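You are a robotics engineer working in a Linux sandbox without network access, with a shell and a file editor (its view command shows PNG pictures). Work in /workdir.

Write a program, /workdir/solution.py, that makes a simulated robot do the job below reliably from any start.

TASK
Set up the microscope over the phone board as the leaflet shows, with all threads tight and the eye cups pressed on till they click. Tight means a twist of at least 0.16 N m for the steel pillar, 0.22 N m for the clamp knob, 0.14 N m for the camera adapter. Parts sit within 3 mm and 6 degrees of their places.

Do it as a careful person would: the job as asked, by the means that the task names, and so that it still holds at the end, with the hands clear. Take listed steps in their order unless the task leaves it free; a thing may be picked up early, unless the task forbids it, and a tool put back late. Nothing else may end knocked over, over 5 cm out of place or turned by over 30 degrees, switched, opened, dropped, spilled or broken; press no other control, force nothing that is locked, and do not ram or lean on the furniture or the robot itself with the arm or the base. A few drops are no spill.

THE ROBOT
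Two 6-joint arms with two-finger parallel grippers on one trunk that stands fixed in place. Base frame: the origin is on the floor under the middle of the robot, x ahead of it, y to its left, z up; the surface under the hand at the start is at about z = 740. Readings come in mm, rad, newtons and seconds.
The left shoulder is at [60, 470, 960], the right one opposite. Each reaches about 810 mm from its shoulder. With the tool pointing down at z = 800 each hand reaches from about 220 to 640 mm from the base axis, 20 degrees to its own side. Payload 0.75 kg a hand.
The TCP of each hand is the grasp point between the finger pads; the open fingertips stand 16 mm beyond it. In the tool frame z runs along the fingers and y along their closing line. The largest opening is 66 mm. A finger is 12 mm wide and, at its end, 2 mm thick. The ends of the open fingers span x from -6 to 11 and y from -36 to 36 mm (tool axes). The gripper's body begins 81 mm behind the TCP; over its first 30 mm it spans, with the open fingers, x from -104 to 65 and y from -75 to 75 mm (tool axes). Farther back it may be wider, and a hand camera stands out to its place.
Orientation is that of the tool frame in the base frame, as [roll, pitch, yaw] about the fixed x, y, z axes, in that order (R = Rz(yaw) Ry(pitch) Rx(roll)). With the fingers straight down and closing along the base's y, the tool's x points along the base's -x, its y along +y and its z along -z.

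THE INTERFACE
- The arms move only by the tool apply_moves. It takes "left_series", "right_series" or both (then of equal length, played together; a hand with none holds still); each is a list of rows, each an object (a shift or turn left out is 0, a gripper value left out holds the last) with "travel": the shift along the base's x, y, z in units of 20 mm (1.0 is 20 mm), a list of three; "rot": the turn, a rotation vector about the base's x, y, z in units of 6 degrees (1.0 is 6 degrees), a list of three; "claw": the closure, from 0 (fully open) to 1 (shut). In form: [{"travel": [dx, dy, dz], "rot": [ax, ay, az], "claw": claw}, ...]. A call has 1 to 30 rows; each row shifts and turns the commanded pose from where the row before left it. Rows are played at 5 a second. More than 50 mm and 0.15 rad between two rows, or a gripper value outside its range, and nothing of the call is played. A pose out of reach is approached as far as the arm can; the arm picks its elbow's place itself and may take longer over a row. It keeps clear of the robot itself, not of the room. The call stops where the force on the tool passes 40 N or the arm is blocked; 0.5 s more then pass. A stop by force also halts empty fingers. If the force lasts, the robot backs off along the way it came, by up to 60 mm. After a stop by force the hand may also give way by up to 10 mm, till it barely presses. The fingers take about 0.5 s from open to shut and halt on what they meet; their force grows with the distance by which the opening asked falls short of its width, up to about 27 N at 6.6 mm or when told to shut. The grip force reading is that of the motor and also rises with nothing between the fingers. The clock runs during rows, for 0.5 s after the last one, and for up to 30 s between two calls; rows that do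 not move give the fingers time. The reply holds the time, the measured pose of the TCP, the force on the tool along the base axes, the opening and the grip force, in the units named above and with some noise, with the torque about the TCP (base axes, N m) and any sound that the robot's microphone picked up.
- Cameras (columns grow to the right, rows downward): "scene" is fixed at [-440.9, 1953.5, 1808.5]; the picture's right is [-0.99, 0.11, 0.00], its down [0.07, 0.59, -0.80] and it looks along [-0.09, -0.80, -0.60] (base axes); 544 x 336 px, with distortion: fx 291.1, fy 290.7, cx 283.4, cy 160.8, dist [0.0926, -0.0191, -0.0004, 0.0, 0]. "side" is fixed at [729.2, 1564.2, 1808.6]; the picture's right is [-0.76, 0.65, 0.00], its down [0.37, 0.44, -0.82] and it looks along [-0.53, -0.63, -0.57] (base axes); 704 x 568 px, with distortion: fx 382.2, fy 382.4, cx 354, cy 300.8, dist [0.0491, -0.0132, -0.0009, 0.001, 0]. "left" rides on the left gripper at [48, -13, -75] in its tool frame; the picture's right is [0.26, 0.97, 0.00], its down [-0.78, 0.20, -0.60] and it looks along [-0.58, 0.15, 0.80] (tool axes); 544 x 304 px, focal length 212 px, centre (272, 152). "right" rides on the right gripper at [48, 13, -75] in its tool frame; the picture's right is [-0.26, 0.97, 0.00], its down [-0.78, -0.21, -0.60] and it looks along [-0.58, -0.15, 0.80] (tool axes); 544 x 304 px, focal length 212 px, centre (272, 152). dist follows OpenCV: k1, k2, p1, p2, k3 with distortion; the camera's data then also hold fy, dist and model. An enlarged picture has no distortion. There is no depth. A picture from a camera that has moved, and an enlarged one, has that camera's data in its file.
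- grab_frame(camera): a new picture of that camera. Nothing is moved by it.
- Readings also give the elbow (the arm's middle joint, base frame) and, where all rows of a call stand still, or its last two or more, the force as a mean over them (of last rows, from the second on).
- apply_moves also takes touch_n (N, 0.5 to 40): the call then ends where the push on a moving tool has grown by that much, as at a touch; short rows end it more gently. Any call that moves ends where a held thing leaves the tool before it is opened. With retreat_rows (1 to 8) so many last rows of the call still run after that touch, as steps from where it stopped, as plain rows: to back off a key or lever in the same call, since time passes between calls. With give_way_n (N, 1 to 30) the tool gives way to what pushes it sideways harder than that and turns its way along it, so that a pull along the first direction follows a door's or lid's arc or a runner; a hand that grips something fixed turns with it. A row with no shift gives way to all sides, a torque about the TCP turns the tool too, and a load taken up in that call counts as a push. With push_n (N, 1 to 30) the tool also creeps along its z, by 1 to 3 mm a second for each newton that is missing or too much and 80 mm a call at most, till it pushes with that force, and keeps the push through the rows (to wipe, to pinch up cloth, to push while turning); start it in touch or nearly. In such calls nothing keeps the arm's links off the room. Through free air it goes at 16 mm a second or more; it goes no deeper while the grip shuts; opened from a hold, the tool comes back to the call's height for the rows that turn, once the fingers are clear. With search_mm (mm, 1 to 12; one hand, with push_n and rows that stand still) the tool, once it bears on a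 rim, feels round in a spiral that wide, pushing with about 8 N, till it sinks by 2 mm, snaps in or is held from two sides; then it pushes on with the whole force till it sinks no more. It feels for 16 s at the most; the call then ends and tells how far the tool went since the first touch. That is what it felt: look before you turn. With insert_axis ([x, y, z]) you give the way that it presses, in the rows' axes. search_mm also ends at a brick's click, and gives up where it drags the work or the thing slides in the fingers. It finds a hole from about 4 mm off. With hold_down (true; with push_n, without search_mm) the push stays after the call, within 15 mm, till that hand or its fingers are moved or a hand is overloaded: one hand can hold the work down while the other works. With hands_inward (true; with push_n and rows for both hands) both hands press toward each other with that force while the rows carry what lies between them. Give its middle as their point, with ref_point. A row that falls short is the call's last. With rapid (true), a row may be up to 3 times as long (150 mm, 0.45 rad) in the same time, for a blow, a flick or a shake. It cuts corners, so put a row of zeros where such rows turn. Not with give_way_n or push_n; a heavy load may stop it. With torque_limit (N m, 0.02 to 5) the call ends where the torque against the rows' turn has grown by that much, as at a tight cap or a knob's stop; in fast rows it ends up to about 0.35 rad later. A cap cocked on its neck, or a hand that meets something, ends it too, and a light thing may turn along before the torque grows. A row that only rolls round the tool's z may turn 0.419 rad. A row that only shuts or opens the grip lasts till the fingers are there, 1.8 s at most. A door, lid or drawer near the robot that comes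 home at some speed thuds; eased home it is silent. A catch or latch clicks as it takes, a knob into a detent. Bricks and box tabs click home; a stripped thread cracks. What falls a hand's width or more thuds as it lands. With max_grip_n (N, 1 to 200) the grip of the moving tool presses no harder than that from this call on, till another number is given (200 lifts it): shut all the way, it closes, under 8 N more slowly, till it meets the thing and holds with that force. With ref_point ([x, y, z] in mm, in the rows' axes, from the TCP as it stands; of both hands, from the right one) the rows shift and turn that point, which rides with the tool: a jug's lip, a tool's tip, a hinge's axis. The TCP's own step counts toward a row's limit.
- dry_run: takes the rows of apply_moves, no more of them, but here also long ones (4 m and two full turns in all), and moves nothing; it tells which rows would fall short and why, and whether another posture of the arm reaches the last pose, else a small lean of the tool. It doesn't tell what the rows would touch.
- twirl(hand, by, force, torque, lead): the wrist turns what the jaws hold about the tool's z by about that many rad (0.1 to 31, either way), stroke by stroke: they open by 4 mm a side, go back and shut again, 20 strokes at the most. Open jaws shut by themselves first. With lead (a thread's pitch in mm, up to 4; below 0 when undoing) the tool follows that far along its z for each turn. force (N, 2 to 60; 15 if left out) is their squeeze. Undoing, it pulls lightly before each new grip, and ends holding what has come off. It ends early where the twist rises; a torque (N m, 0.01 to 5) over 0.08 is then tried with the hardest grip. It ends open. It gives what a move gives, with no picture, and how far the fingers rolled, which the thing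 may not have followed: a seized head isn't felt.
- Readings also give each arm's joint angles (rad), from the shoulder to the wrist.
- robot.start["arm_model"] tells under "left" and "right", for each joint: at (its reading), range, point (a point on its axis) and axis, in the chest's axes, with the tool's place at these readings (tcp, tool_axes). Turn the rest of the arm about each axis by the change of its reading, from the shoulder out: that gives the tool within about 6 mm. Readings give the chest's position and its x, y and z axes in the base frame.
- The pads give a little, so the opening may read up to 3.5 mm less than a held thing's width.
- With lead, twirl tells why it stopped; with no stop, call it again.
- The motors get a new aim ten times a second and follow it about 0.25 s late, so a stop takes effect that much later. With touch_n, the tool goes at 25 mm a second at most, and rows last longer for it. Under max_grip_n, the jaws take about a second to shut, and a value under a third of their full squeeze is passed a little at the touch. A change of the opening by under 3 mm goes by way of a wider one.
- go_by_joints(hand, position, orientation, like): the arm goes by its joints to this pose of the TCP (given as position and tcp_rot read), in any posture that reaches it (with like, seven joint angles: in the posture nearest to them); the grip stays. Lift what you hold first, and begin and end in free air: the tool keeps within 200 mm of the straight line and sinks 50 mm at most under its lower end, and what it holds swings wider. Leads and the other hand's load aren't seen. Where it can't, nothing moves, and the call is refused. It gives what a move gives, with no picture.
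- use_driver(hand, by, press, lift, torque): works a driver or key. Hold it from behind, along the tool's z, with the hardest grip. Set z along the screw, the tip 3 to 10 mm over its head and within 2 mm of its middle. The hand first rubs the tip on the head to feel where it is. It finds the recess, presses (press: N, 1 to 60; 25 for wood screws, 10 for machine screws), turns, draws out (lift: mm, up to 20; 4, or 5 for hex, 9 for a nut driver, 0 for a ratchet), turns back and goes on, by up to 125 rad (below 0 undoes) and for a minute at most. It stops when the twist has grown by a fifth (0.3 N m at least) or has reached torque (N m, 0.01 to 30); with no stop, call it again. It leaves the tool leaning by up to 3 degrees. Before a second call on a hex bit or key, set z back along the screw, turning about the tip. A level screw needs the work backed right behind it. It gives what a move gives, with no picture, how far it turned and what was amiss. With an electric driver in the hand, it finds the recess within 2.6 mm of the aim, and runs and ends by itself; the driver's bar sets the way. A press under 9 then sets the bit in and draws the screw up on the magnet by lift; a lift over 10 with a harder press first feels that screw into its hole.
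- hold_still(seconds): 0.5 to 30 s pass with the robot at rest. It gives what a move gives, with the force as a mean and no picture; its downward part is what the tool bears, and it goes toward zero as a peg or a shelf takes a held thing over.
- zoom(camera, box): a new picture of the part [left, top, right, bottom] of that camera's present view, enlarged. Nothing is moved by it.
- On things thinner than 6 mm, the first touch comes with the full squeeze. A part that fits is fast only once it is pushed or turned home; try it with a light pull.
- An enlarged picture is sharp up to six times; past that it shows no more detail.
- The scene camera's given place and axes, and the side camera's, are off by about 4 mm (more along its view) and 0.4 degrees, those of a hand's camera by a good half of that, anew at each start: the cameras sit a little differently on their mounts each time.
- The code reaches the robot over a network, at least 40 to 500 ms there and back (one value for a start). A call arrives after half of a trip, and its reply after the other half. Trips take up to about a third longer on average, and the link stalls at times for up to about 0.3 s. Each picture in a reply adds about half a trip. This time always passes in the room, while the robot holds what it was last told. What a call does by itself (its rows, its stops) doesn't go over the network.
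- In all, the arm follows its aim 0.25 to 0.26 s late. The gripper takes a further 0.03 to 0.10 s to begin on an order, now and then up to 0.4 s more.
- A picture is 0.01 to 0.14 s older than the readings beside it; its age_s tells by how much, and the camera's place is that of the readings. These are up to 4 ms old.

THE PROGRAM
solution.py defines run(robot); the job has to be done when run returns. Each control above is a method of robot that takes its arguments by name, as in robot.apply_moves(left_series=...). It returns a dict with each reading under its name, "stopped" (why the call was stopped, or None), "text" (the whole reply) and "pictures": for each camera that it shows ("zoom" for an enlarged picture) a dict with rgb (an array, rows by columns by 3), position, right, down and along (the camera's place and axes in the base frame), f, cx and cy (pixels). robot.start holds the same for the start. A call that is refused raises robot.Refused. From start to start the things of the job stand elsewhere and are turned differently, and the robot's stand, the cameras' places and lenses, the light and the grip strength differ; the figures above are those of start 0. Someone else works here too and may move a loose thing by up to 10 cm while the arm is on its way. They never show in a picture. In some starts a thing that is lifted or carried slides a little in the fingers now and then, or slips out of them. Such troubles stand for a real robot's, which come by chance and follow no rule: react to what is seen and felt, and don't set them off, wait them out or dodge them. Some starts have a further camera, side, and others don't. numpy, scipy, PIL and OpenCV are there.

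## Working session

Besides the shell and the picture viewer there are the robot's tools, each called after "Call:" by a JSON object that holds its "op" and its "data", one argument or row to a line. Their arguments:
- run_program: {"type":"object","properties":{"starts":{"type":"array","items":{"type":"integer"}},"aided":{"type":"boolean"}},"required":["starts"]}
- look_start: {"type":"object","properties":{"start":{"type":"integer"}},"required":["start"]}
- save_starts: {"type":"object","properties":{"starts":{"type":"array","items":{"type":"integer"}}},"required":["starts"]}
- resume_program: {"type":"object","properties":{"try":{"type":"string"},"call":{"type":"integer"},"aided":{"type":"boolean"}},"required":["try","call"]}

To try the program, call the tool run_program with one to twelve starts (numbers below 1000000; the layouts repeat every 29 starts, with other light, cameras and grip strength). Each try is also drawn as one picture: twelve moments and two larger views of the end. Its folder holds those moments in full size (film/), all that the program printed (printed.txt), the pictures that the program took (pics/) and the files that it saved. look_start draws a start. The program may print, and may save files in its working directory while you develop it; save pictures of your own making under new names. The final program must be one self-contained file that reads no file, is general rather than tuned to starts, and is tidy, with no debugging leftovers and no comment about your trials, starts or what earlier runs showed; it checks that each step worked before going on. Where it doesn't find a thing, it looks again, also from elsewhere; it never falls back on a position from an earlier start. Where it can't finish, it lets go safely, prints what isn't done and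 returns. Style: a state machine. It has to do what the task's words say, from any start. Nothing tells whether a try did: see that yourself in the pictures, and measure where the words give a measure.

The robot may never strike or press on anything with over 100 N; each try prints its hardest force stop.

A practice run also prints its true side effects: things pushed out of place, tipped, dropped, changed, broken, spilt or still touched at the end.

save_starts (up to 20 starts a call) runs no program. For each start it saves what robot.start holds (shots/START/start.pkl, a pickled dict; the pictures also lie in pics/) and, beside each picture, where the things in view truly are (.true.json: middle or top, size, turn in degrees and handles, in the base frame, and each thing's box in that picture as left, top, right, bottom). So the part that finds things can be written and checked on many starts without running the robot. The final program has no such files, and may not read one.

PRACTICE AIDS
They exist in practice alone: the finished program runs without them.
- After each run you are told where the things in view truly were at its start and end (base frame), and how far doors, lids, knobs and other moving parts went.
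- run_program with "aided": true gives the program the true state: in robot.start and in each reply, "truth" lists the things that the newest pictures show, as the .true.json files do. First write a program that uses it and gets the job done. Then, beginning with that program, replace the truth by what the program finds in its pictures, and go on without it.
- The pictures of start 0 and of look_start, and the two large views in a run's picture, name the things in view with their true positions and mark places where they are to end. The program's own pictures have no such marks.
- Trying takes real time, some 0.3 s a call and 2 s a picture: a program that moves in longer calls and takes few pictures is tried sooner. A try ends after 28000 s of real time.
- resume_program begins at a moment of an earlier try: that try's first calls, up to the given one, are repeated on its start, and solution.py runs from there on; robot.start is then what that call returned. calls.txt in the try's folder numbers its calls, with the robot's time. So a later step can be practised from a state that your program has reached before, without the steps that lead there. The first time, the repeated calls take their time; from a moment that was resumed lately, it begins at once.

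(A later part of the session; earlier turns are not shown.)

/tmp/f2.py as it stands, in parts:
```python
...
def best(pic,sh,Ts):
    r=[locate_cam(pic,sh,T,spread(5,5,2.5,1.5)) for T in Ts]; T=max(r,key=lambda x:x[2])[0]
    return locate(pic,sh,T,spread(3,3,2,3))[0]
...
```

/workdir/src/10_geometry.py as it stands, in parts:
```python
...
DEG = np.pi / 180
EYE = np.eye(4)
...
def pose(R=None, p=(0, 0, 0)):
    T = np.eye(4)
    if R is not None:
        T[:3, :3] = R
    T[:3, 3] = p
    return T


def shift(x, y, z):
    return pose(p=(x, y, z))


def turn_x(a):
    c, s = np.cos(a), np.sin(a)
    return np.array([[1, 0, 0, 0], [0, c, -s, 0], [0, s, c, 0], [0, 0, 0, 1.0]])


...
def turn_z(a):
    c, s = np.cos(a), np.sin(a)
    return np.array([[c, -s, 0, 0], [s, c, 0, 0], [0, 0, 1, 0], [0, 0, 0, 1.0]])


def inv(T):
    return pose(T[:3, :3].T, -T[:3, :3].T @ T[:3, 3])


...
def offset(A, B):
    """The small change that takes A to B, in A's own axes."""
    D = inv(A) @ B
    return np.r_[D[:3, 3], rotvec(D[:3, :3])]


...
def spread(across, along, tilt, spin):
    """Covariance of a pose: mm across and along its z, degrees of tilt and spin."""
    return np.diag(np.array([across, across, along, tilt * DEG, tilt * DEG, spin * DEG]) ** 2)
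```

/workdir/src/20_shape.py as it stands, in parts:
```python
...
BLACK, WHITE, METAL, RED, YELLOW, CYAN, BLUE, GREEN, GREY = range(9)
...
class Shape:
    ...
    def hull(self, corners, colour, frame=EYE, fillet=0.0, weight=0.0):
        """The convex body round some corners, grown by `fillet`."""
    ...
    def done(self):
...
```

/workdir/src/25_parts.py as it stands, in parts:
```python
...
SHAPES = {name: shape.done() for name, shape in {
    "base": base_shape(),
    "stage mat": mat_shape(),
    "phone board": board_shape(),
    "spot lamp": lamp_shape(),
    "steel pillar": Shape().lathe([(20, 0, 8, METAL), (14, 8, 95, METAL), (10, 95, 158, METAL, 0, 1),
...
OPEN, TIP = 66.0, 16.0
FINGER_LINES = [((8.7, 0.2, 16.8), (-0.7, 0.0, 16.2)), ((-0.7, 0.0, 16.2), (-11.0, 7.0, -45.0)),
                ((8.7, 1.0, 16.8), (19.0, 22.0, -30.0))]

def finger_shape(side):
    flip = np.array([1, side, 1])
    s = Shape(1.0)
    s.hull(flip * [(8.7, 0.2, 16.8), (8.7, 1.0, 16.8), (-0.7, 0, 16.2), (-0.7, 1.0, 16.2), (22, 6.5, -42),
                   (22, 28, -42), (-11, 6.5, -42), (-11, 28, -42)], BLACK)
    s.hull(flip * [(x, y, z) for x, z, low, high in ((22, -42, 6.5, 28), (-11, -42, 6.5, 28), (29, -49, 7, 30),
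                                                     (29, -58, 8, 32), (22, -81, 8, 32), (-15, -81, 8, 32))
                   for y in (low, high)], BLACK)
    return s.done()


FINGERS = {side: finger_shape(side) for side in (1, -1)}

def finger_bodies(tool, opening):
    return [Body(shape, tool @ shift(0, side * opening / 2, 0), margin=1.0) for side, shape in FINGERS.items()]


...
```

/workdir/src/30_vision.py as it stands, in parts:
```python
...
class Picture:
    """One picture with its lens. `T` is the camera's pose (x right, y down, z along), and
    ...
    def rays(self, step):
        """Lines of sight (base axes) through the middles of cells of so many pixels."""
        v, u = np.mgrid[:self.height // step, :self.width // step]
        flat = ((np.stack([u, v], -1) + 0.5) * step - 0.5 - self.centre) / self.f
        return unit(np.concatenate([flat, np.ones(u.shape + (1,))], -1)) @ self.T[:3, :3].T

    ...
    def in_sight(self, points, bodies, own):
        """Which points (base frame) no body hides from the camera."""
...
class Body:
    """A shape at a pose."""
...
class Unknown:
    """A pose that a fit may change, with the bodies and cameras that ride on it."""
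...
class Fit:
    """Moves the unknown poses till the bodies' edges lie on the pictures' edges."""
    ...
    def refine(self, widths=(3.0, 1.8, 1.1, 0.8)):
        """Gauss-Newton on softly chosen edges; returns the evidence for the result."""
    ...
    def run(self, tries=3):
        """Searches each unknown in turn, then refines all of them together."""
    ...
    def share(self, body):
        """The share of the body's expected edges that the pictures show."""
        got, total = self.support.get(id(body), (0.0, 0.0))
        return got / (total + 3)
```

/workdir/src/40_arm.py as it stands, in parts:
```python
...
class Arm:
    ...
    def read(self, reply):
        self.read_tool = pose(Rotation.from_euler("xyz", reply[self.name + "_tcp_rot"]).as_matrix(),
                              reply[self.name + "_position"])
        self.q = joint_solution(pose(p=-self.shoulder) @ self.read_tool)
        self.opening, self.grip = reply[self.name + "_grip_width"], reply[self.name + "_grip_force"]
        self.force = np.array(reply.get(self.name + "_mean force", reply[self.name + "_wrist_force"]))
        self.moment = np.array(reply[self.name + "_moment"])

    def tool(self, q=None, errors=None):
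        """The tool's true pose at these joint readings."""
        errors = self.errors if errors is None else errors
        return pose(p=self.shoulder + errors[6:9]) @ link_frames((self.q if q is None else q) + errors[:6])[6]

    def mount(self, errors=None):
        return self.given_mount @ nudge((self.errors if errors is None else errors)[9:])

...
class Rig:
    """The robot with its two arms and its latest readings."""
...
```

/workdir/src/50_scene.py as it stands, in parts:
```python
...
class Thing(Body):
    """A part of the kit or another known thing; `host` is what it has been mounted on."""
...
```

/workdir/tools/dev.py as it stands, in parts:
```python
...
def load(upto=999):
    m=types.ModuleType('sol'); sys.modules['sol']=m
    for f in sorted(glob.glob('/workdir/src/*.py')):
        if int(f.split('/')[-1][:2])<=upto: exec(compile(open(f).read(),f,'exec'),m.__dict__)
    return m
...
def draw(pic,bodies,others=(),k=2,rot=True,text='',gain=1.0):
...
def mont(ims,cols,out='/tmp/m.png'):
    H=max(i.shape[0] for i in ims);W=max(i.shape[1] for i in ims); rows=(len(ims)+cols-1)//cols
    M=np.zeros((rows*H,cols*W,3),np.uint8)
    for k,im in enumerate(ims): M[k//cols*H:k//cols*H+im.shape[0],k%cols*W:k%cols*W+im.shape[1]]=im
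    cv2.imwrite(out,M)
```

Call:
{"op": "run_program", "data": {
  "starts": [0,13,18],
  "aided": true
}}

```text
start 0: the program ran to its end; ended at 506 s after 192 calls; force stops 0; side effects: none; picture: runs/014_start0/film.png
truly, at the start (base frame, mm): stage mat middle [319.0, 42.0, 745.0], turned -136.0 degrees; phone board middle [395.0, 301.0, 754.0], turned -53.0 degrees; red collar middle [662.0, 104.0, 752.0], turned -96.0 degrees; focus arm middle [533.0, 160.0, 760.0], turned -79.0 degrees; brass washer middle [339.0, 136.0, 742.0], turned 10.0 degrees; microscope head middle [386.0, -227.0, 804.0], turned 97.0 degrees; eyepiece middle [463.0, -360.0, 765.0], turned -115.0 degrees; eyepiece middle [605.0, -320.0, 765.0], turned -155.0 degrees; blue camera middle [492.0, -520.0, 767.0], turned -161.0 degrees; spot lamp middle [694.0, -357.0, 753.0], turned 54.0 degrees; spot lamp middle [281.0, -260.0, 748.0], turned -39.0 degrees; steel pillar middle [677.0, 208.0, 826.0], turned -98.0 degrees; clamp knob middle [372.0, 195.0, 751.0], turned 15.0 degrees; eye cup middle [573.0, -416.0, 748.0], turned -81.0 degrees; eye cup middle [537.0, -212.0, 748.0], turned -26.0 degrees; camera adapter middle [352.0, -351.0, 757.0], turned 141.0 degrees
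truly, at the end (base frame, mm): stage mat middle [319.0, 42.0, 745.0], turned -136.0 degrees; phone board middle [395.0, 301.0, 754.0], turned -53.0 degrees; red collar middle [662.0, 104.0, 752.0], turned -96.0 degrees; focus arm middle [533.0, 160.0, 760.0], turned -79.0 degrees; brass washer middle [339.0, 136.0, 742.0], turned 10.0 degrees; microscope head middle [386.0, -227.0, 804.0], turned 97.0 degrees; eyepiece middle [463.0, -360.0, 765.0], turned -115.0 degrees; eyepiece middle [606.0, -312.0, 765.0], turned -152.0 degrees; blue camera middle [492.0, -520.0, 767.0], turned -161.0 degrees; spot lamp middle [694.0, -357.0, 753.0], turned 54.0 degrees; spot lamp middle [281.0, -260.0, 748.0], turned -39.0 degrees; steel pillar middle [677.0, 208.0, 826.0], turned -98.0 degrees; clamp knob middle [372.0, 195.0, 751.0], turned 15.0 degrees; eye cup middle [573.0, -416.0, 748.0], turned -81.0 degrees; eye cup middle [537.0, -212.0, 748.0], turned -26.0 degrees; camera adapter middle [352.0, -351.0, 757.0], turned 141.0 degrees

start 13: the program ran to its end; ended at 557 s after 203 calls; force stops 0; side effects: none; picture: runs/014_start13/film.png
truly, at the start (base frame, mm): stage mat middle [352.0, 154.0, 745.0], turned 82.0 degrees; phone board middle [375.0, 278.0, 754.0], turned -101.0 degrees; red collar middle [673.0, -97.0, 752.0], turned 99.0 degrees; focus arm middle [556.0, 264.0, 760.0], turned 122.0 degrees; brass washer middle [292.0, 324.0, 742.0], turned -131.0 degrees; microscope head middle [619.0, -254.0, 804.0], turned -23.0 degrees; eyepiece middle [289.0, -12.0, 765.0], turned -113.0 degrees; eyepiece middle [434.0, -328.0, 765.0], turned -163.0 degrees; blue camera middle [463.0, -419.0, 767.0], turned -148.0 degrees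; spot lamp middle [351.0, -398.0, 748.0], turned -63.0 degrees; spot lamp middle [504.0, -497.0, 748.0], turned 43.0 degrees; steel pillar middle [428.0, 134.0, 826.0], turned 103.0 degrees; clamp knob middle [445.0, 382.0, 751.0], turned 57.0 degrees; eye cup middle [355.0, -201.0, 748.0], turned -65.0 degrees; eye cup middle [425.0, -224.0, 748.0], turned 154.0 degrees; camera adapter middle [500.0, -350.0, 757.0], turned 64.0 degrees
truly, at the end (base frame, mm): stage mat middle [352.0, 154.0, 745.0], turned 82.0 degrees; phone board middle [375.0, 278.0, 754.0], turned -101.0 degrees; red collar middle [673.0, -97.0, 752.0], turned 99.0 degrees; focus arm middle [556.0, 264.0, 760.0], turned 122.0 degrees; brass washer middle [292.0, 324.0, 742.0], turned -131.0 degrees; microscope head middle [619.0, -254.0, 804.0], turned -23.0 degrees; eyepiece middle [289.0, -12.0, 765.0], turned -113.0 degrees; eyepiece middle [434.0, -328.0, 765.0], turned -163.0 degrees; blue camera middle [463.0, -419.0, 767.0], turned -148.0 degrees; spot lamp middle [351.0, -398.0, 748.0], turned -63.0 degrees; spot lamp middle [504.0, -497.0, 748.0], turned 43.0 degrees; steel pillar middle [428.0, 134.0, 826.0], turned 103.0 degrees; clamp knob middle [445.0, 382.0, 751.0], turned 57.0 degrees; eye cup middle [355.0, -201.0, 748.0], turned -65.0 degrees; eye cup middle [425.0, -224.0, 748.0], turned 154.0 degrees; camera adapter middle [500.0, -350.0, 757.0], turned 64.0 degrees

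start 18: the program ran to its end; ended at 490 s after 186 calls; force stops 0; side effects: none; picture: runs/014_start18/film.png
truly, at the start (base frame, mm): stage mat middle [357.0, 54.0, 745.0], turned 114.0 degrees; phone board middle [255.0, 132.0, 754.0], turned -79.0 degrees; red collar middle [535.0, 219.0, 752.0], turned 1.0 degrees; focus arm middle [414.0, 249.0, 760.0], turned 84.0 degrees; brass washer middle [246.0, 216.0, 742.0], turned 1.0 degrees; microscope head middle [556.0, -285.0, 804.0], turned -60.0 degrees; eyepiece middle [275.0, -528.0, 765.0], turned -126.0 degrees; eyepiece middle [458.0, -281.0, 765.0], turned 180.0 degrees; blue camera middle [246.0, -403.0, 767.0], turned -84.0 degrees; spot lamp middle [384.0, -530.0, 748.0], turned -79.0 degrees; spot lamp middle [655.0, -450.0, 748.0], turned -140.0 degrees; steel pillar middle [279.0, -91.0, 826.0], turned 110.0 degrees; clamp knob middle [322.0, 338.0, 751.0], turned 11.0 degrees; eye cup middle [263.0, -21.0, 748.0], turned 9.0 degrees; eye cup middle [260.0, -260.0, 748.0], turned 50.0 degrees; camera adapter middle [233.0, -333.0, 757.0], turned 97.0 degrees
truly, at the end (base frame, mm): stage mat middle [357.0, 54.0, 745.0], turned 114.0 degrees; phone board middle [255.0, 132.0, 754.0], turned -79.0 degrees; red collar middle [535.0, 219.0, 752.0], turned 1.0 degrees; focus arm middle [414.0, 249.0, 760.0], turned 84.0 degrees; brass washer middle [246.0, 216.0, 742.0], turned 1.0 degrees; microscope head middle [556.0, -285.0, 804.0], turned -60.0 degrees; eyepiece middle [285.0, -466.0, 765.0], turned -121.0 degrees; eyepiece middle [458.0, -281.0, 765.0], turned 180.0 degrees; blue camera middle [246.0, -403.0, 767.0], turned -84.0 degrees; spot lamp middle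 [384.0, -530.0, 748.0], turned -79.0 degrees; spot lamp middle [655.0, -450.0, 748.0], turned -140.0 degrees; steel pillar middle [279.0, -91.0, 826.0], turned 110.0 degrees; clamp knob middle [322.0, 338.0, 751.0], turned 11.0 degrees; eye cup middle [263.0, -21.0, 748.0], turned 9.0 degrees; eye cup middle [260.0, -260.0, 748.0], turned 50.0 degrees; camera adapter middle [233.0, -333.0, 757.0], turned 97.0 degrees
```

```bash
cd /workdir; cat runs/014_start0/notes.txt | cut -c1-230 | head -40; for s in 13 18; do grep -c . runs/014_start$s/notes.txt; grep -v learn runs/014_start$s/notes.txt | cut -c1-230 | sed -n '9,10p;15,30p'; done
```

```text
[4 5s cpu0] f001 base [ 495. -115.  740.] [ 495.8  -115.13  698.19] 60.58 0.87
[4 5s cpu0] f002 base [ 420. -110.  740.] [ 431.84 -117.08  719.81] 5.60 0.37
[4 5s cpu0] f003 base [ 300. -300.  740.] [ 301.11 -297.32  735.23] -4.66 0.18
[4 5s cpu1] f004 learn right 0.87 2.68
[7 15s cpu1] f005 learn right 0.16 1.29
[7 15s cpu1] 245 [-0.05 -2.07 -2.91  0.73 -0.65  0.08] [-0.37 -0.49  4.47 -0.09  0.57 -0.97] [-0.02  0.01  0.01] base [516.79 -87.84 740.  ] -0.88 track [ 1.03 -3.42  0.42 -5.19 -2.41  9.66]
[9 18s cpu1] f006 learn right 0.44 4.48
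[9 18s cpu1] 265 [-0.05 -2.07 -2.91  0.73 -0.65  0.08] [-0.37 -0.49  4.47 -0.09  0.57 -0.97] [-0.02  0.01  0.01] base [516.79 -87.84 740.  ] -0.88 track [ 2.28  4.94  1.62  4.1   1.78 -3.32]
[11 21s cpu2] f007 learn right 0.72 3.70
[11 21s cpu2] 261 [-0.49 -1.78 -1.13  5.99 -4.68 -5.45] [-0.27 -1.44  4.99 -0.12  3.32 -0.25] [-0.46  0.07 -0.  ] base [511.21 -34.01 740.  ] 5.45 track [-0.13  1.13 -1.63  5.7   4.01  4.39]
[13 27s cpu2] f008 learn right 0.19 1.77
[13 27s cpu2] 211 [-0.49 -1.78 -1.13  5.99 -4.68 -5.45] [-0.27 -1.44  4.99 -0.12  3.32 -0.25] [-0.46  0.07 -0.  ] base [511.21 -34.01 740.  ] 5.45 track [ 0.67 -2.31  0.8   1.2  -3.42  0.13]
[15 29s cpu3] f009 learn right 0.19 2.86
[15 29s cpu3] 216 [-0.49 -1.78 -1.13  5.99 -4.68 -5.45] [-0.27 -1.44  4.99 -0.12  3.32 -0.25] [-0.46  0.07 -0.  ] base [511.21 -34.01 740.  ] 5.45 track [ -0.58   1.42   1.76  -2.32   0.99 -11.16]
[17 35s cpu3] f010 learn right 0.12 1.44
[17 35s cpu3] 196 [-0.49 -1.78 -1.13  5.99 -4.68 -5.45] [-0.27 -1.44  4.99 -0.12  3.32 -0.25] [-0.46  0.07 -0.  ] base [511.21 -34.01 740.  ] 5.45 track [ 1.96 -1.62 -1.87 -5.1  -3.79 -2.32]
[17 35s cpu3] sd [0.81 0.61 0.9  0.29 0.66 1.6  3.97 3.97 3.5  1.56 1.74 1.91 0.25 0.25 0.28] [ 8.1  10.32  0.03]
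[41 64s cpu4] f011 learn left 0.85 2.52
[41 64s cpu4] 150 [ 1.13 -0.43  0.11 -1.71  0.93 -6.03] [-0.47  2.5   1.34  0.28  0.24 -0.61] [-0.01  0.02 -0.05] base [517.84 -59.12 740.  ] 1.33 track [-2.06 -2.91  8.7   8.25 -2.23 -6.54]
[44 74s cpu4] f012 learn left 0.88 1.08
[44 74s cpu4] 138 [ 1.24 -0.22  0.62 -2.39  0.81 -5.27] [-0.33  2.7   1.44 -0.76  1.12  0.06] [-0.23  0.05  0.  ] base [517.43 -59.84 740.  ] 1.29 track [ -1.49   2.9  -11.85  -4.06   5.35  -2.22]
[46 79s cpu5] f013 learn left 0.81 1.34
[46 79s cpu5] 129 [ 1.28 -0.58  1.07 -2.4   0.83 -4.93] [-0.14  2.    1.75 -0.07  2.16  1.38] [-0.14  0.12  0.04] base [516.66 -59.11 740.  ] 0.92 track [-2.02  1.3  -3.81  8.69  2.1   4.77]
[48 86s cpu5] f014 learn left 0.81 0.44
[48 86s cpu5] 131 [ 1.28 -0.51  0.98 -2.4   0.81 -4.94] [-0.19  2.09  2.08 -0.08  2.09  1.61] [-0.15  0.1   0.03] base [516.88 -59.39 740.  ] 0.92 track [ 1.07 -2.48  1.67  2.21  4.11  8.59]
[50 92s cpu6] f015 learn left 0.86 1.46
[50 92s cpu6] 122 [ 1.25 -0.35  0.81 -2.34  0.79 -4.9 ] [-0.28  2.02  2.33 -0.43  2.34  1.45] [-0.15  0.11  0.05] base [517.27 -59.65 740.  ] 0.81 track [ 0.97 -1.74  1.28 -4.53 -1.54 -2.54]
[50 92s cpu6] sd [0.55 0.32 0.3  0.08 0.14 0.41 3.76 3.54 2.18 0.62 0.97 1.26 0.14 0.19 0.25] [5.34 5.2  0.01]
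[121 278s cpu11] REPLY apply_moves None right hand out of reach, approached as far as the arm can: row 2 (row 2: the arm would meet the robot's body; short by 11.0 mm and 0.052 rad)
[121 278s cpu11] trouble the right arm was stopped: None
28
[20 52s cpu3] 221 [-0.15  0.07 -0.35  2.58 -0.95  2.58] [ 0.04 -0.36  0.45 -0.06  0.35 -1.16] [ 0.01 -0.01  0.02] base [518.57 -58.96 740.  ] 0.51 track [-4.72 -4.96  0.36  2.75  3.81  2.25]
[20 52s cpu3] sd [0.81 0.25 0.18 0.07 0.11 0.41 3.97 3.97 1.8  0.69 0.86 0.91 0.13 0.2  0.25] [7.04 7.58 0.02]
[53 107s cpu6] 117 [-0.13  0.18 -0.57  0.31 -0.29  0.79] [-0.83  1.3  -1.2   2.41  0.01 -0.4 ] [ 0.04  0.04 -0.02] base [522.5  -63.74 740.  ] 0.09 track [ 1.89  0.18 -1.96 -6.85 -2.62  8.09]
[53 107s cpu6] sd [0.34 0.26 0.24 0.09 0.14 0.39 3.74 3.11 2.02 0.71 0.87 1.11 0.14 0.2  0.25] [3.19 3.82 0.01]
28
[19 54s cpu3] 336 [-0.3  -0.08 -0.15  4.7   3.12 -2.59] [ 0.77 -0.17  2.75  2.38  0.64 -1.86] [ 0.11 -0.03 -0.1 ] base [ 450.18 -101.41  740.  ] 1.81 track [ 0.03 -0.2   0.45  4.09  2.71 -2.46]
[19 54s cpu3] sd [0.82 0.23 0.17 0.07 0.11 0.41 3.97 3.97 1.57 0.65 0.87 1.02 0.13 0.19 0.25] [6.59 6.83 0.02]
[52 108s cpu6] 107 [ 0.25 -0.05 -0.19 -1.66  0.77  2.77] [-2.07  0.98 -0.33  0.34  0.05 -0.78] [-0.02 -0.25 -0.17] base [ 462.63 -113.72  740.  ] 0.04 track [-4.92 -5.7   9.29 -5.46 -3.52 -0.74]
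[52 108s cpu6] sd [0.33 0.32 0.33 0.09 0.15 0.38 3.74 3.06 2.2  0.65 0.88 1.29 0.13 0.2  0.25] [3.22 3.67 0.01]
```

```bash
cd /workdir; cat > tools/fm.py <<'E'
"""fm.py RUN cols n1 n2 ... : montage of fit overlays"""
import sys; sys.path.insert(0,'/workdir/tools')
from dev import *
d=sys.argv[1] if sys.argv[1].startswith('/') else glob.glob(f'/workdir/runs/{sys.argv[1]}')[0]
ns=[]
for a in sys.argv[3:]:
    ns+=list(range(int(a.split('-')[0]),int(a.split('-')[-1])+1))
ims=[cv2.imread(f'{d}/f{n:03d}.jpg') for n in ns]
mont([i[k:k+304] for i in ims if i is not None for k in range(0,len(i),304)],int(sys.argv[2]))
E
python tools/fm.py 014_start0 3 1 4-10 11
```

```text
(no output)
```

View /tmp/m.png

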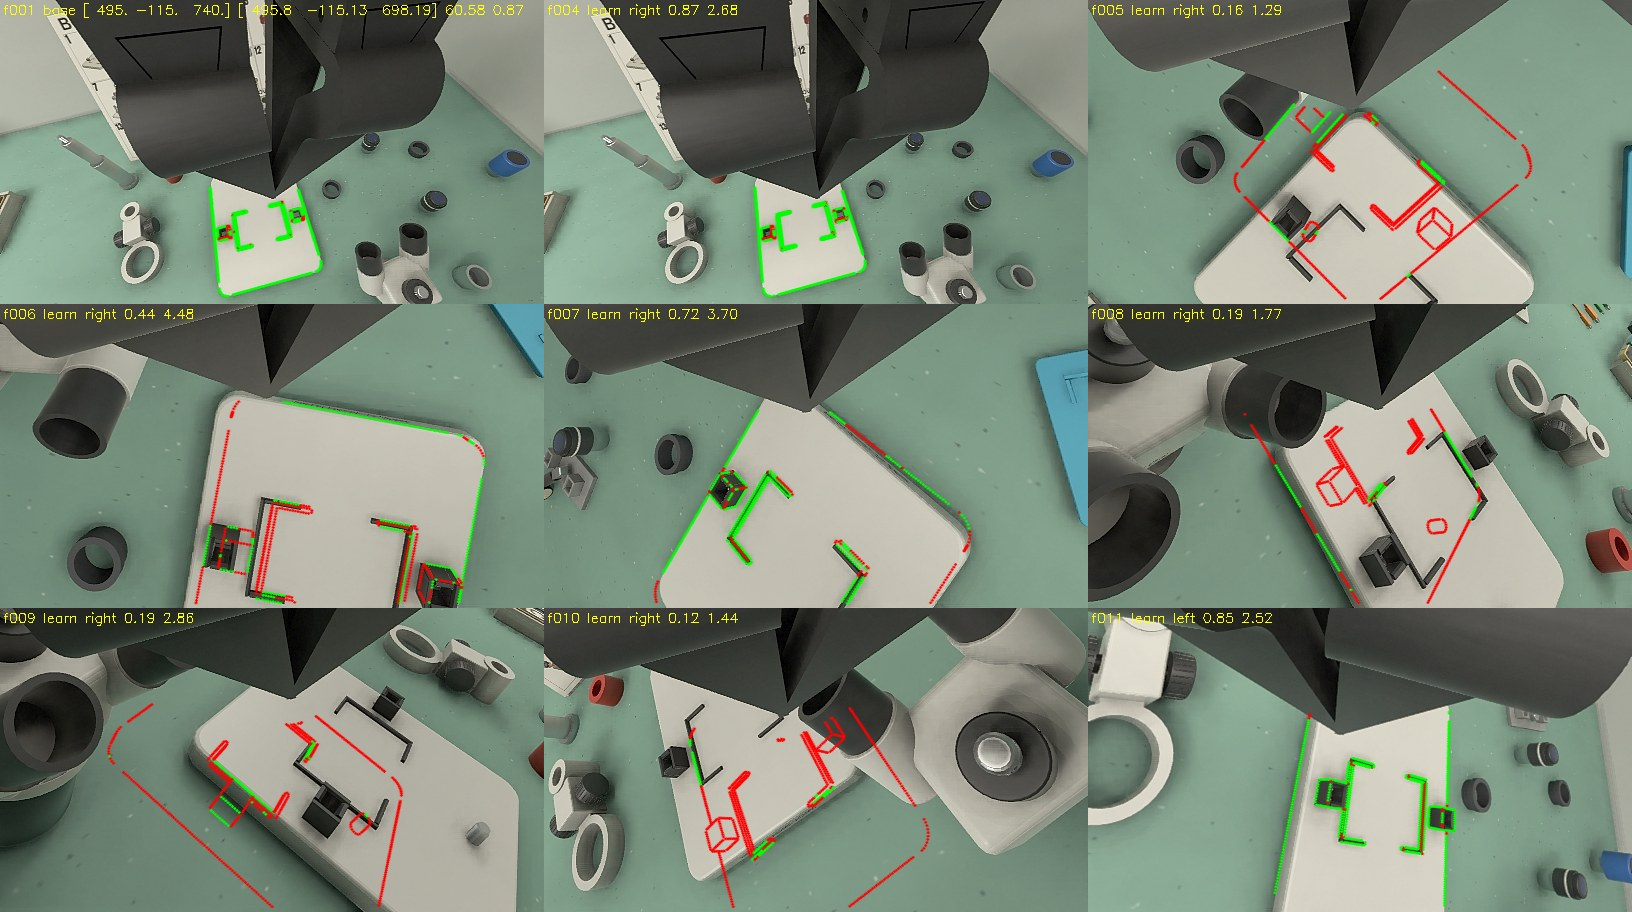

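```bash
cd /workdir; cat > tools/data.py <<'E'
import sys; sys.path.insert(0,'/workdir/tools')
from dev import *
S=load(); globals().update({k:v for k,v in vars(S).items() if not k.startswith('__')})
S.note=lambda *a,**k:None
class FakeRobot:
    def __init__(s,n): s.start=pickle.load(open(f'/workdir/shots/{n}/start.pkl','rb'))
def dataset(run):
    D=pickle.load(open(f'/workdir/runs/{run}/data.pkl','rb')); rig=Rig(FakeRobot(int(run.split('start')[1])))
    for a in rig.arms: a.errors=D['errors'][a.name].copy(); a.given_mount=D['mount'][a.name]
    return D,rig
def pic(v,rig):
    a=getattr(rig,v['arm']); d=dict(rgb=cv2.imdecode(v['rgb'],1),f=v['f'],cx=v['centre'][0]+0.5,cy=v['centre'][1]+0.5)
    p=Picture(d,a.tool(v['q'])@a.mount(),finger_bodies(inv(a.mount()),v['opening'])); p.q=v['q']; p.tool=a.tool(v['q']); p.arm=a
    return p
E
python - <<'E'
import sys; sys.path.insert(0,'/workdir/tools')
from data import *
ims=[]
for run in('014_start13','014_start18'):
    D,rig=dataset(run)
    for p in (pic(D['views'][0],rig),Picture(rig.robot.start['pictures']['left'],EYE,finger_bodies(inv(rig.left.mount()),66))):
        r=p.rays(1); m=p.in_sight((p.T[:3,3]+300*r).reshape(-1,3),[],None).reshape(r.shape[:2])
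        im=(255*(p.rgb[...,::-1]/255.)**0.6).astype(np.uint8); e=cv2.morphologyEx(m.astype(np.uint8),cv2.MORPH_GRADIENT,np.ones((2,2)))>0; im[e]=(0,0,255); ims.append(cv2.resize(im[::-1,::-1],None,fx=1.5,fy=1.5))
mont(ims,2)
E
```

```text
(no output)
```

View /tmp/m.png

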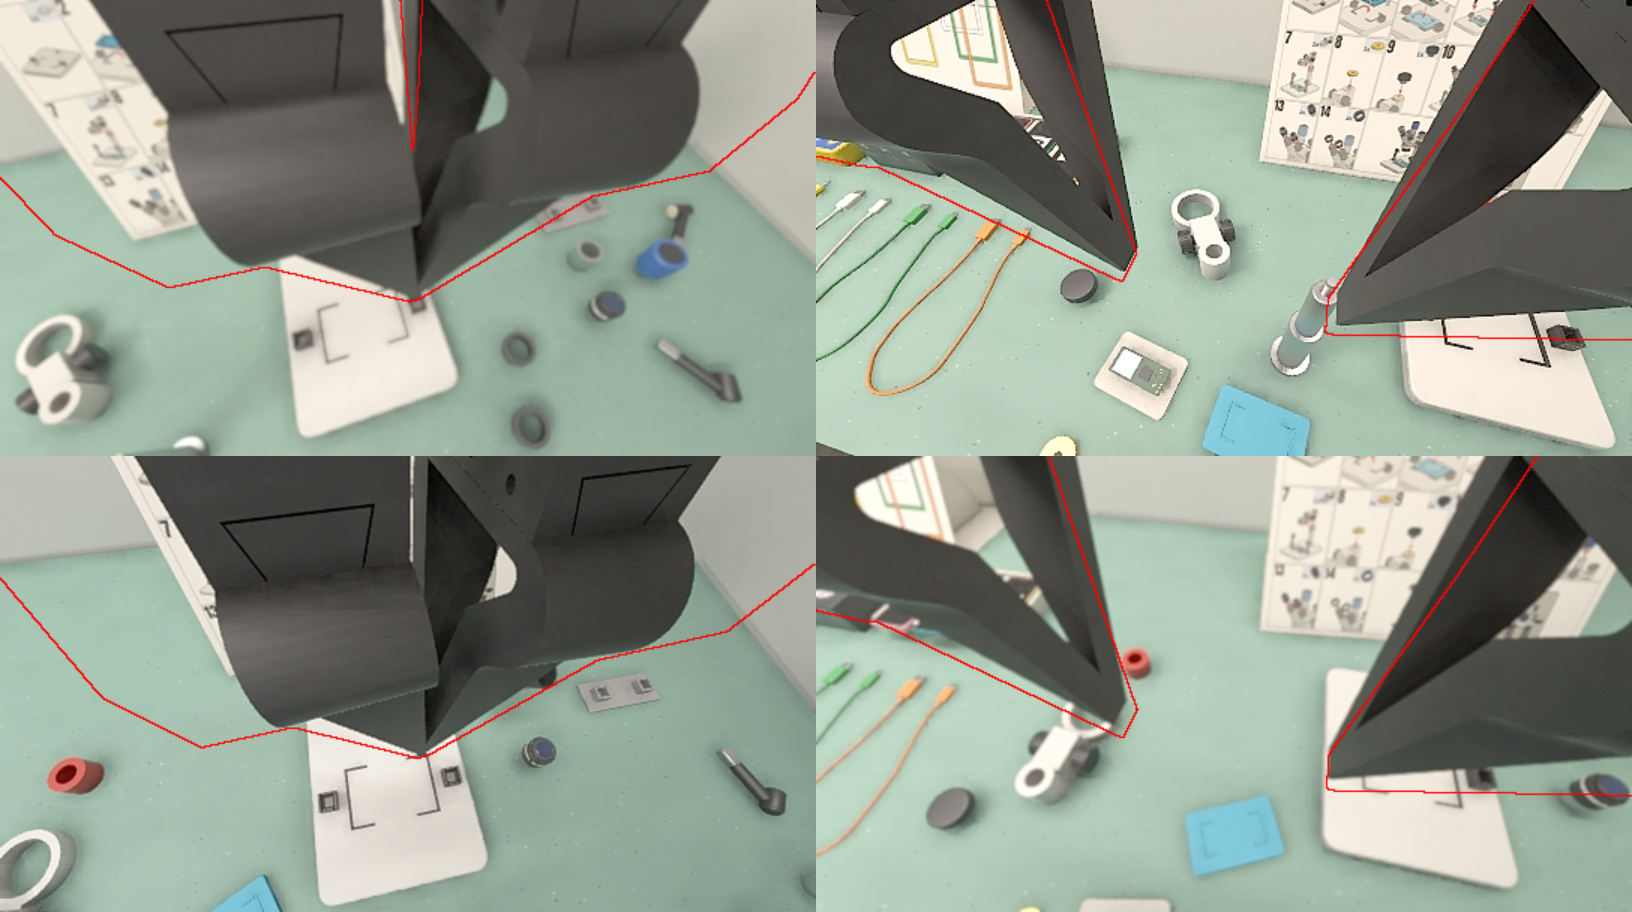

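```bash
cd /workdir; python - <<'E'
s=open('src/25_parts.py').read()
old=s[s.index('FINGER_LINES'):s.index('FINGERS = ')]
new='''

def finger_shape(side):
    """The +y or -y finger when shut, from its cross-sections (z, x from, x to, y from, y to)."""
    s = Shape(1.0)
    for sections in (((16.5, -0.7, 8.7, 0.1, 1.0), (-42, -11, 21, 5.5, 20)),
                     ((-42, -11, 21, 5.5, 20), (-49, -12, 28, 6, 21), (-58, -13, 28.5, 7, 22), (-81, -15, 22, 8, 22))):
        s.hull([(x, side * y, z) for z, *spans in sections for x in spans[:2] for y in spans[2:]], BLACK)
    return s.done()


'''
s=s.replace(old,new)
open('src/25_parts.py','w').write(s)
E
python - <<'E'
import sys; sys.path.insert(0,'/workdir/tools')
from data import *
ims=[]
for run in('014_start13','014_start18'):
    D,rig=dataset(run)
    for p in (pic(D['views'][0],rig),Picture(rig.robot.start['pictures']['left'],EYE,finger_bodies(inv(rig.left.mount()),66))):
        r=p.rays(1); m=p.in_sight((p.T[:3,3]+300*r).reshape(-1,3),[],None).reshape(r.shape[:2])
        im=(255*(p.rgb[...,::-1]/255.)**0.6).astype(np.uint8); e=cv2.morphologyEx(m.astype(np.uint8),cv2.MORPH_GRADIENT,np.ones((2,2)))>0; im[e]=(0,0,255); ims.append(im[::-1,::-1])
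D,rig=dataset('014_start13')
for v in [v for v in D['views'] if v['tag']=='survey'][4:12]: ims.append(pic(v,rig).rgb[::-1,::-1,::-1])
mont(ims,4)
E
```

```text
(no output)
```

View /tmp/m.png

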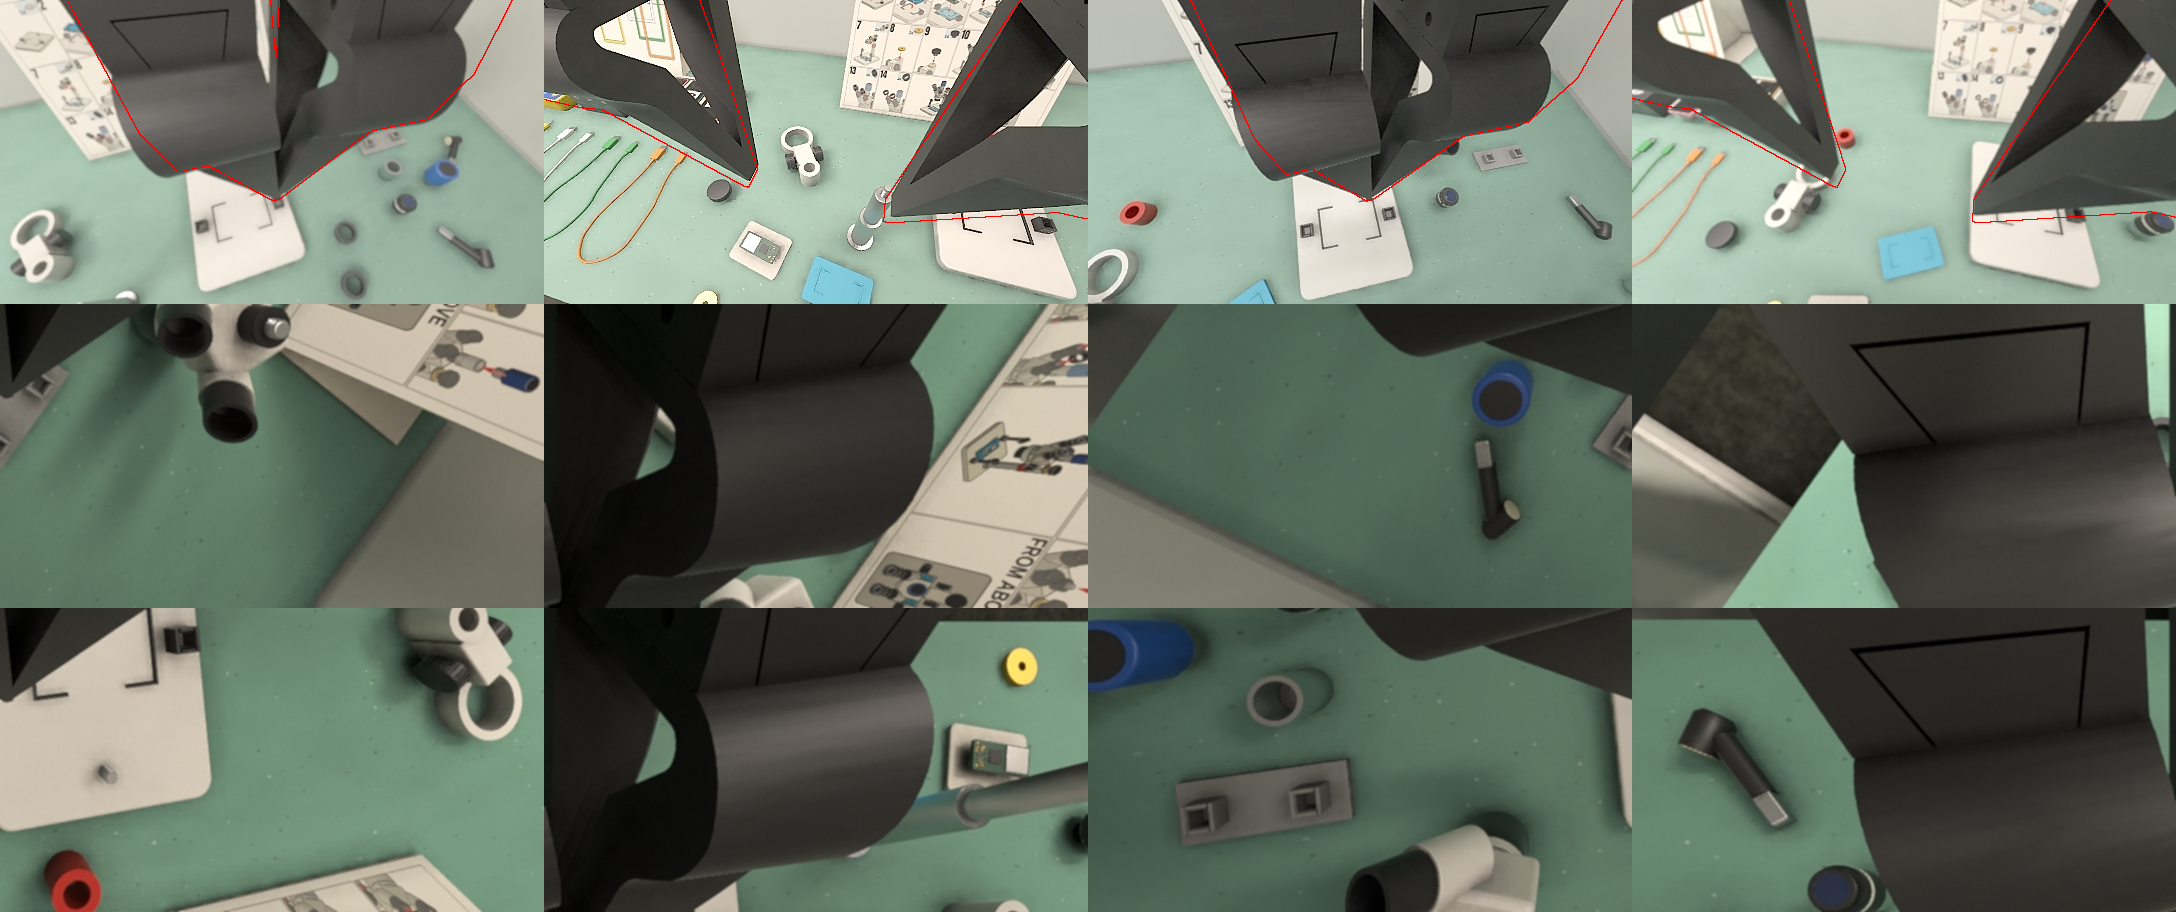

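```bash
cd /workdir; sed -i 's/(-49, -12, 28, 6, 21), (-58, -13, 28.5, 7, 22), (-81, -15, 22, 8, 22)/(-48, -12, 29, 6, 22), (-58, -13, 29.5, 7, 23), (-81, -15, 22, 8, 21)/' src/25_parts.py
cat > /tmp/a.py <<'E'
import sys; sys.path.insert(0,'/workdir/tools')
from data import *
out=[]; ims={}
def guesses(t):
    sh=SHAPES[t['name']]; c=np.array(t['centre']); y=t['yaw']*DEG
    if t['name']=='spot lamp':
        return [((k,sd),shift(*c)@turn_z(y+k*np.pi/2)@turn_x(sd*87*DEG)@pose(p=-sh.middle)) for k in range(4) for sd in (1,-1)]
    return [(k,shift(c[0],c[1],t['foot_top_z'][0])@turn_z(y+k*np.pi/2)@shift(-sh.middle[0],-sh.middle[1],0)) for k in (range(4) if t['name'] in('microscope head','focus arm','phone board','stage mat') else [0])]
for run in('014_start13','014_start18','014_start0'):
    D,rig=dataset(run)
    for t in D['truth']:
        V=[v for v in D['views'] if v['tag']==t and not(run=='014_start0' and v['arm']=='right')]
        if not V: continue
        P=[pic(v,rig) for v in V]; best=None
        for k,T in guesses(t):
            b=Thing(t['name'],T); f=Fit(P[:3],[b],[Unknown(T,spread(4,3,3 if 'lamp' in t['name'] else 0.5,4),[b])]); e=f.run(1)
            if best is None or e>best[0]: best=(e,k,b,T)
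        e,k,b,T0=best; f=Fit(P,[b],[Unknown(b.T,spread(2,2,2 if 'lamp' in t['name'] else 0.3,3),[b])]); f.refine((3,2,1.2,1))
        sh=[]
        for p,v in zip(P,V):
            c=Body(b.shape,b.T); g=Fit([p],[c],[Unknown(b.T,spread(1,0.8,0.3,0.5),[c])]); g.run(1); sh.append(g.share(c)); out.append((run,t,v,b.T,c.T))
            ims.setdefault(t['name'],[]).append(draw(p,[c],k=1,text=f'{run[9:]} {g.share(c):.2f}',gain=1.4))
        print(run[9:],V[0]['arm'][0],t['name'],k,'d',(b.T@np.r_[b.shape.middle,1])[:3]-t['centre'],'rot',offset(T0,b.T)[3:]/DEG,np.array(sh))
pickle.dump(out,open('/workdir/tools/close.pkl','wb')); pickle.dump(ims,open('/tmp/ims.pkl','wb'))
mont(ims['microscope head'][:12],3)
E
time python /tmp/a.py
```

```text
13 l stage mat 3 d [4.88 0.23 1.47] rot [0.08 0.34 0.35] [0.72 0.73]
13 l phone board 1 d [5.44 0.6  0.23] rot [-0.01 -0.02  0.58] [0.86 0.89 0.92 0.83]
13 r red collar 0 d [ 5.84  2.21 -0.46] rot [-0.42 -0.47 -0.  ] [0.94 0.95]
13 l focus arm 1 d [5.89 0.75 0.77] rot [0.2  0.05 0.11] [0.87 0.87 0.91 0.87]
13 l brass washer 0 d [4.73 0.45 0.63] rot [-0.14  0.06 -0.  ] [0.96 0.95]
13 r microscope head 1 d [5.89 2.47 1.51] rot [ 0.17 -0.19  0.31] [0.7  0.66 0.62 0.69 0.72 0.65 0.69]
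13 r eyepiece 0 d [ 4.28  0.2  -2.1 ] rot [-0.53 -0.36  0.  ] [0.74 0.81]
13 r eyepiece 0 d [6.27 1.61 0.84] rot [ 0.42 -0.06 -0.  ] [0.65 0.77]
13 r blue camera 0 d [5.67 1.38 1.58] rot [-0.12 -0.6  -0.  ] [0.81 0.83]
13 r spot lamp (0, 1) d [4.96 0.88 0.93] rot [-0.28 -0.49  4.74] [0.58 0.44 0.53 0.43]
13 r spot lamp (0, 1) d [ 4.67 -1.03  1.52] rot [1.09 3.6  4.97] [0.48 0.44 0.52 0.4 ]
13 l steel pillar 0 d [4.35 0.35 1.16] rot [-0.21 -0.    0.  ] [0.83 0.79 0.78 0.75]
13 l clamp knob 0 d [4.97 0.82 0.5 ] rot [ 1.52 -0.52  0.  ] [0.77 0.79]
13 r eye cup 0 d [5.93 0.4  0.22] rot [ 0.38 -0.61  0.  ] [0.9  0.91]
13 r eye cup 0 d [ 5.    0.76 -0.09] rot [0.01 0.05 0.  ] [0.92 0.89]
13 r camera adapter 0 d [4.53 2.22 1.21] rot [-0.15  0.12 -0.  ] [0.83 0.81]
18 l stage mat 1 d [-3.9   1.31  1.59] rot [-0.   -0.09  0.47] [0.67 0.72]
18 l phone board 1 d [-3.2   2.81 -0.02] rot [ 0.33 -0.22 -0.85] [0.78 0.78 0.78 0.79]
18 l red collar 0 d [-2.84  0.39  1.95] rot [ 0.35 -0.13  0.  ] [0.98 0.97]
18 l focus arm 1 d [-2.83  1.18  1.02] rot [0.01 0.2  0.08] [0.76 0.88 0.86 0.81]
18 l brass washer 0 d [-3.01  0.94  0.96] rot [0.39 0.67 0.  ] [0.93 0.93]
18 r microscope head 1 d [-4.75 -0.8   1.94] rot [-0.8   0.11  1.63] [0.77 0.67 0.73 0.73 0.77 0.75 0.71]
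18 r eyepiece 0 d [-2.85  5.61 -2.9 ] rot [ 0.05 -0.1   0.  ] [0.07 0.01]
18 r eyepiece 0 d [-7.09  0.14  1.6 ] rot [ 0.58 -0.43  0.  ] [0.74 0.72]
18 r blue camera 0 d [-7.8   0.96  1.59] rot [-0.41 -0.51 -0.  ] [0.81 0.47]
18 r spot lamp (0, 1) d [-8.84  0.08  2.93] rot [1.16 1.64 4.08] [0.54 0.67 0.43 0.47]
18 r steel pillar 0 d [-5.95  3.19  1.38] rot [-0.09 -0.45  0.  ] [0.71 0.5  0.77 0.79]
18 l clamp knob 0 d [-2.82  0.77  1.17] rot [ 0.63 -1.46 -0.  ] [0.73 0.81]
18 r eye cup 0 d [-7.05  1.96  1.12] rot [0.27 0.35 0.  ] [0.95 0.9 ]
18 r eye cup 0 d [-7.23  2.09  1.01] rot [0.08 0.05 0.  ] [0.93 0.89]
18 r camera adapter 0 d [-5.97  0.89  2.09] rot [0.01 0.51 0.  ] [0.85 0.9 ]
0 l stage mat 1 d [-0.09  5.82  0.38] rot [-1.03 -0.25  0.11] [0.81 0.76]
0 l phone board 1 d [-4.52  5.02 -0.19] rot [ 0.68 -0.57  0.6 ] [0.76 0.88 0.78 0.85]
0 l red collar 0 d [-1.13  7.94 -0.42] rot [ 1.42 -0.14 -0.  ] [0.96 0.95]
0 l focus arm 1 d [-3.12  5.15 -0.08] rot [-0.33 -0.32  0.33] [0.85 0.83 0.89 0.83]
0 l brass washer 0 d [-3.65  3.1  -0.09] rot [ 0.32 -0.55  0.  ] [0.96 0.95]
0 l steel pillar 0 d [-3.77  7.74  0.37] rot [ 0.09 -0.12  0.  ] [0.65 0.81 0.83 0.75]
0 l clamp knob 0 d [-3.22  3.81 -0.64] rot [-0.08 -1.08 -0.  ] [0.85 0.71]
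real	0m33.040s
user	0m40.781s
sys	0m0.484s
```

View /tmp/m.png

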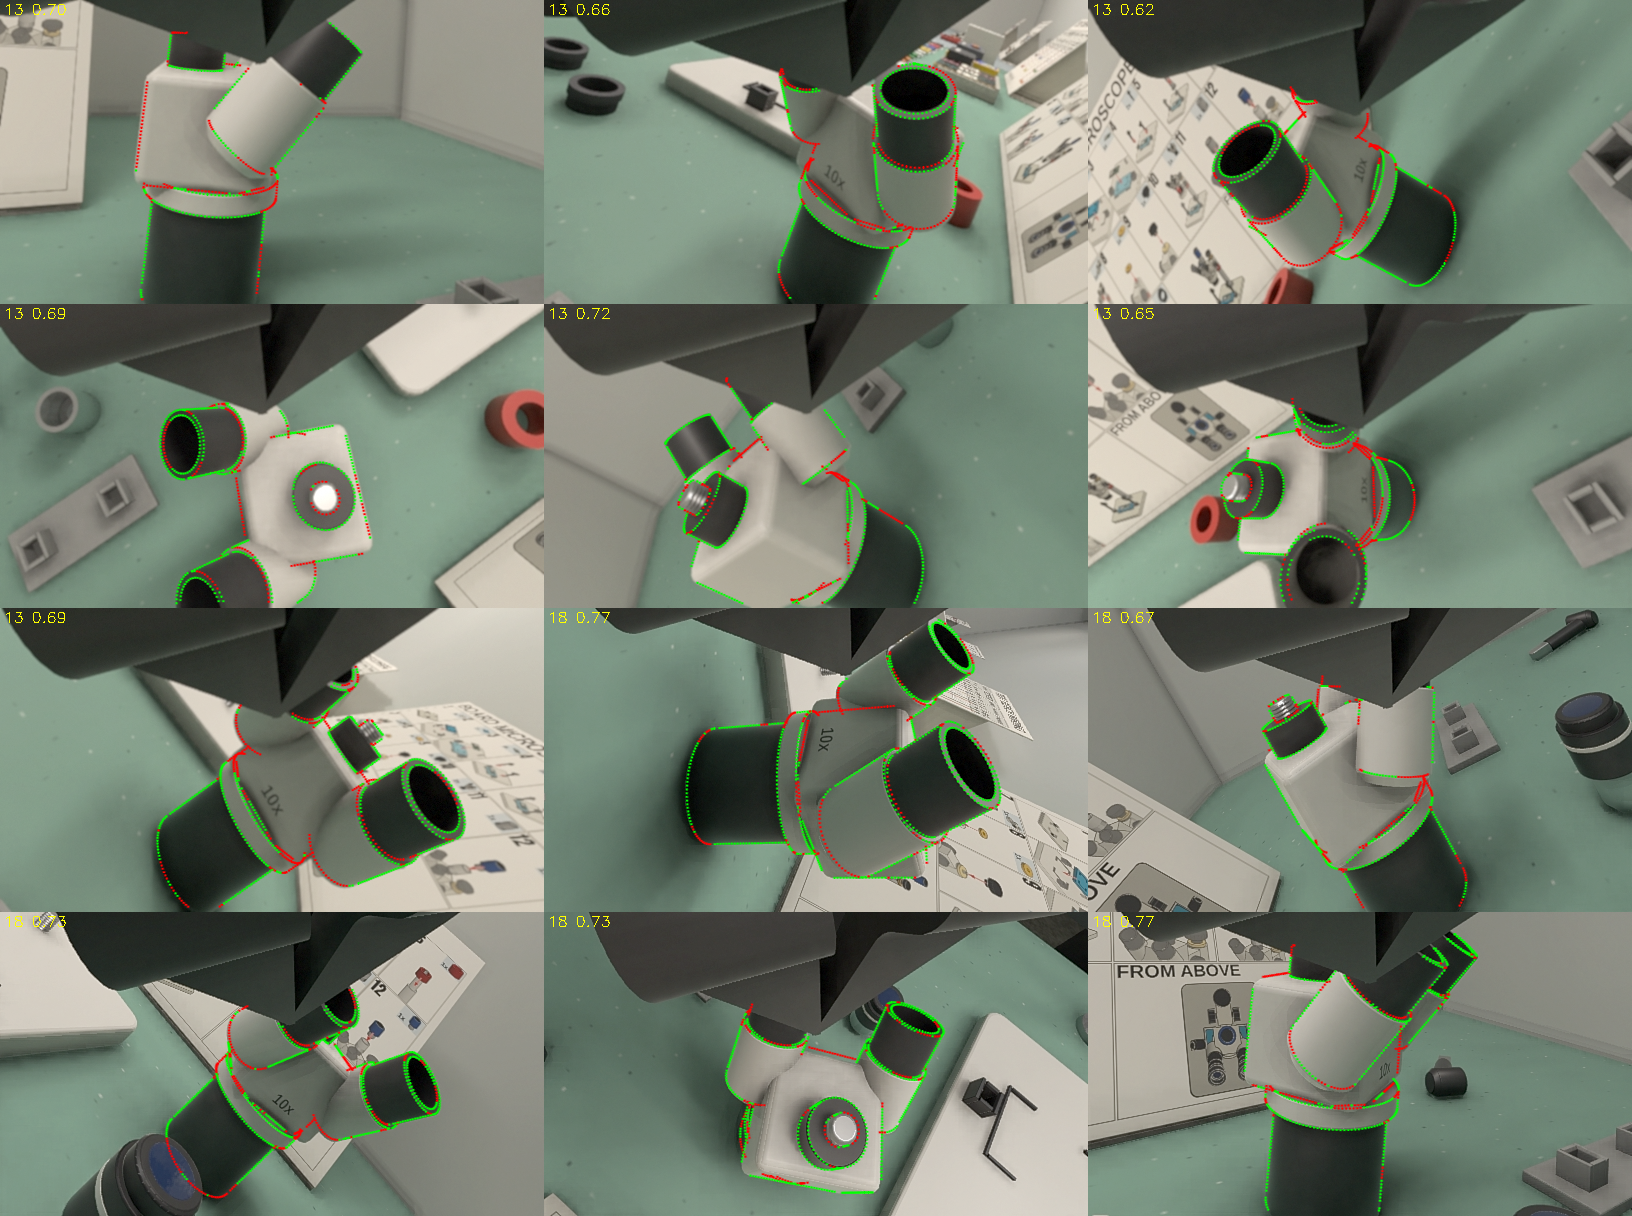

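```bash
cd /workdir; python - <<'E'
import sys; sys.path.insert(0,'/workdir/tools')
from dev import *
ims=pickle.load(open('/tmp/ims.pkl','rb'))
c=lambda i: cv2.resize(i[40:304,110:434],None,fx=1.25,fy=1.25,interpolation=cv2.INTER_CUBIC)
mont([c(i) for i in ims['spot lamp'][:4]+ims['spot lamp'][8:12]+ims['eyepiece'][:2]+ims['eyepiece'][6:8]+ims['clamp knob'][:4]+ims['phone board'][:2]+ims['stage mat'][:2]],5)
E
```

```text
(no output)
```

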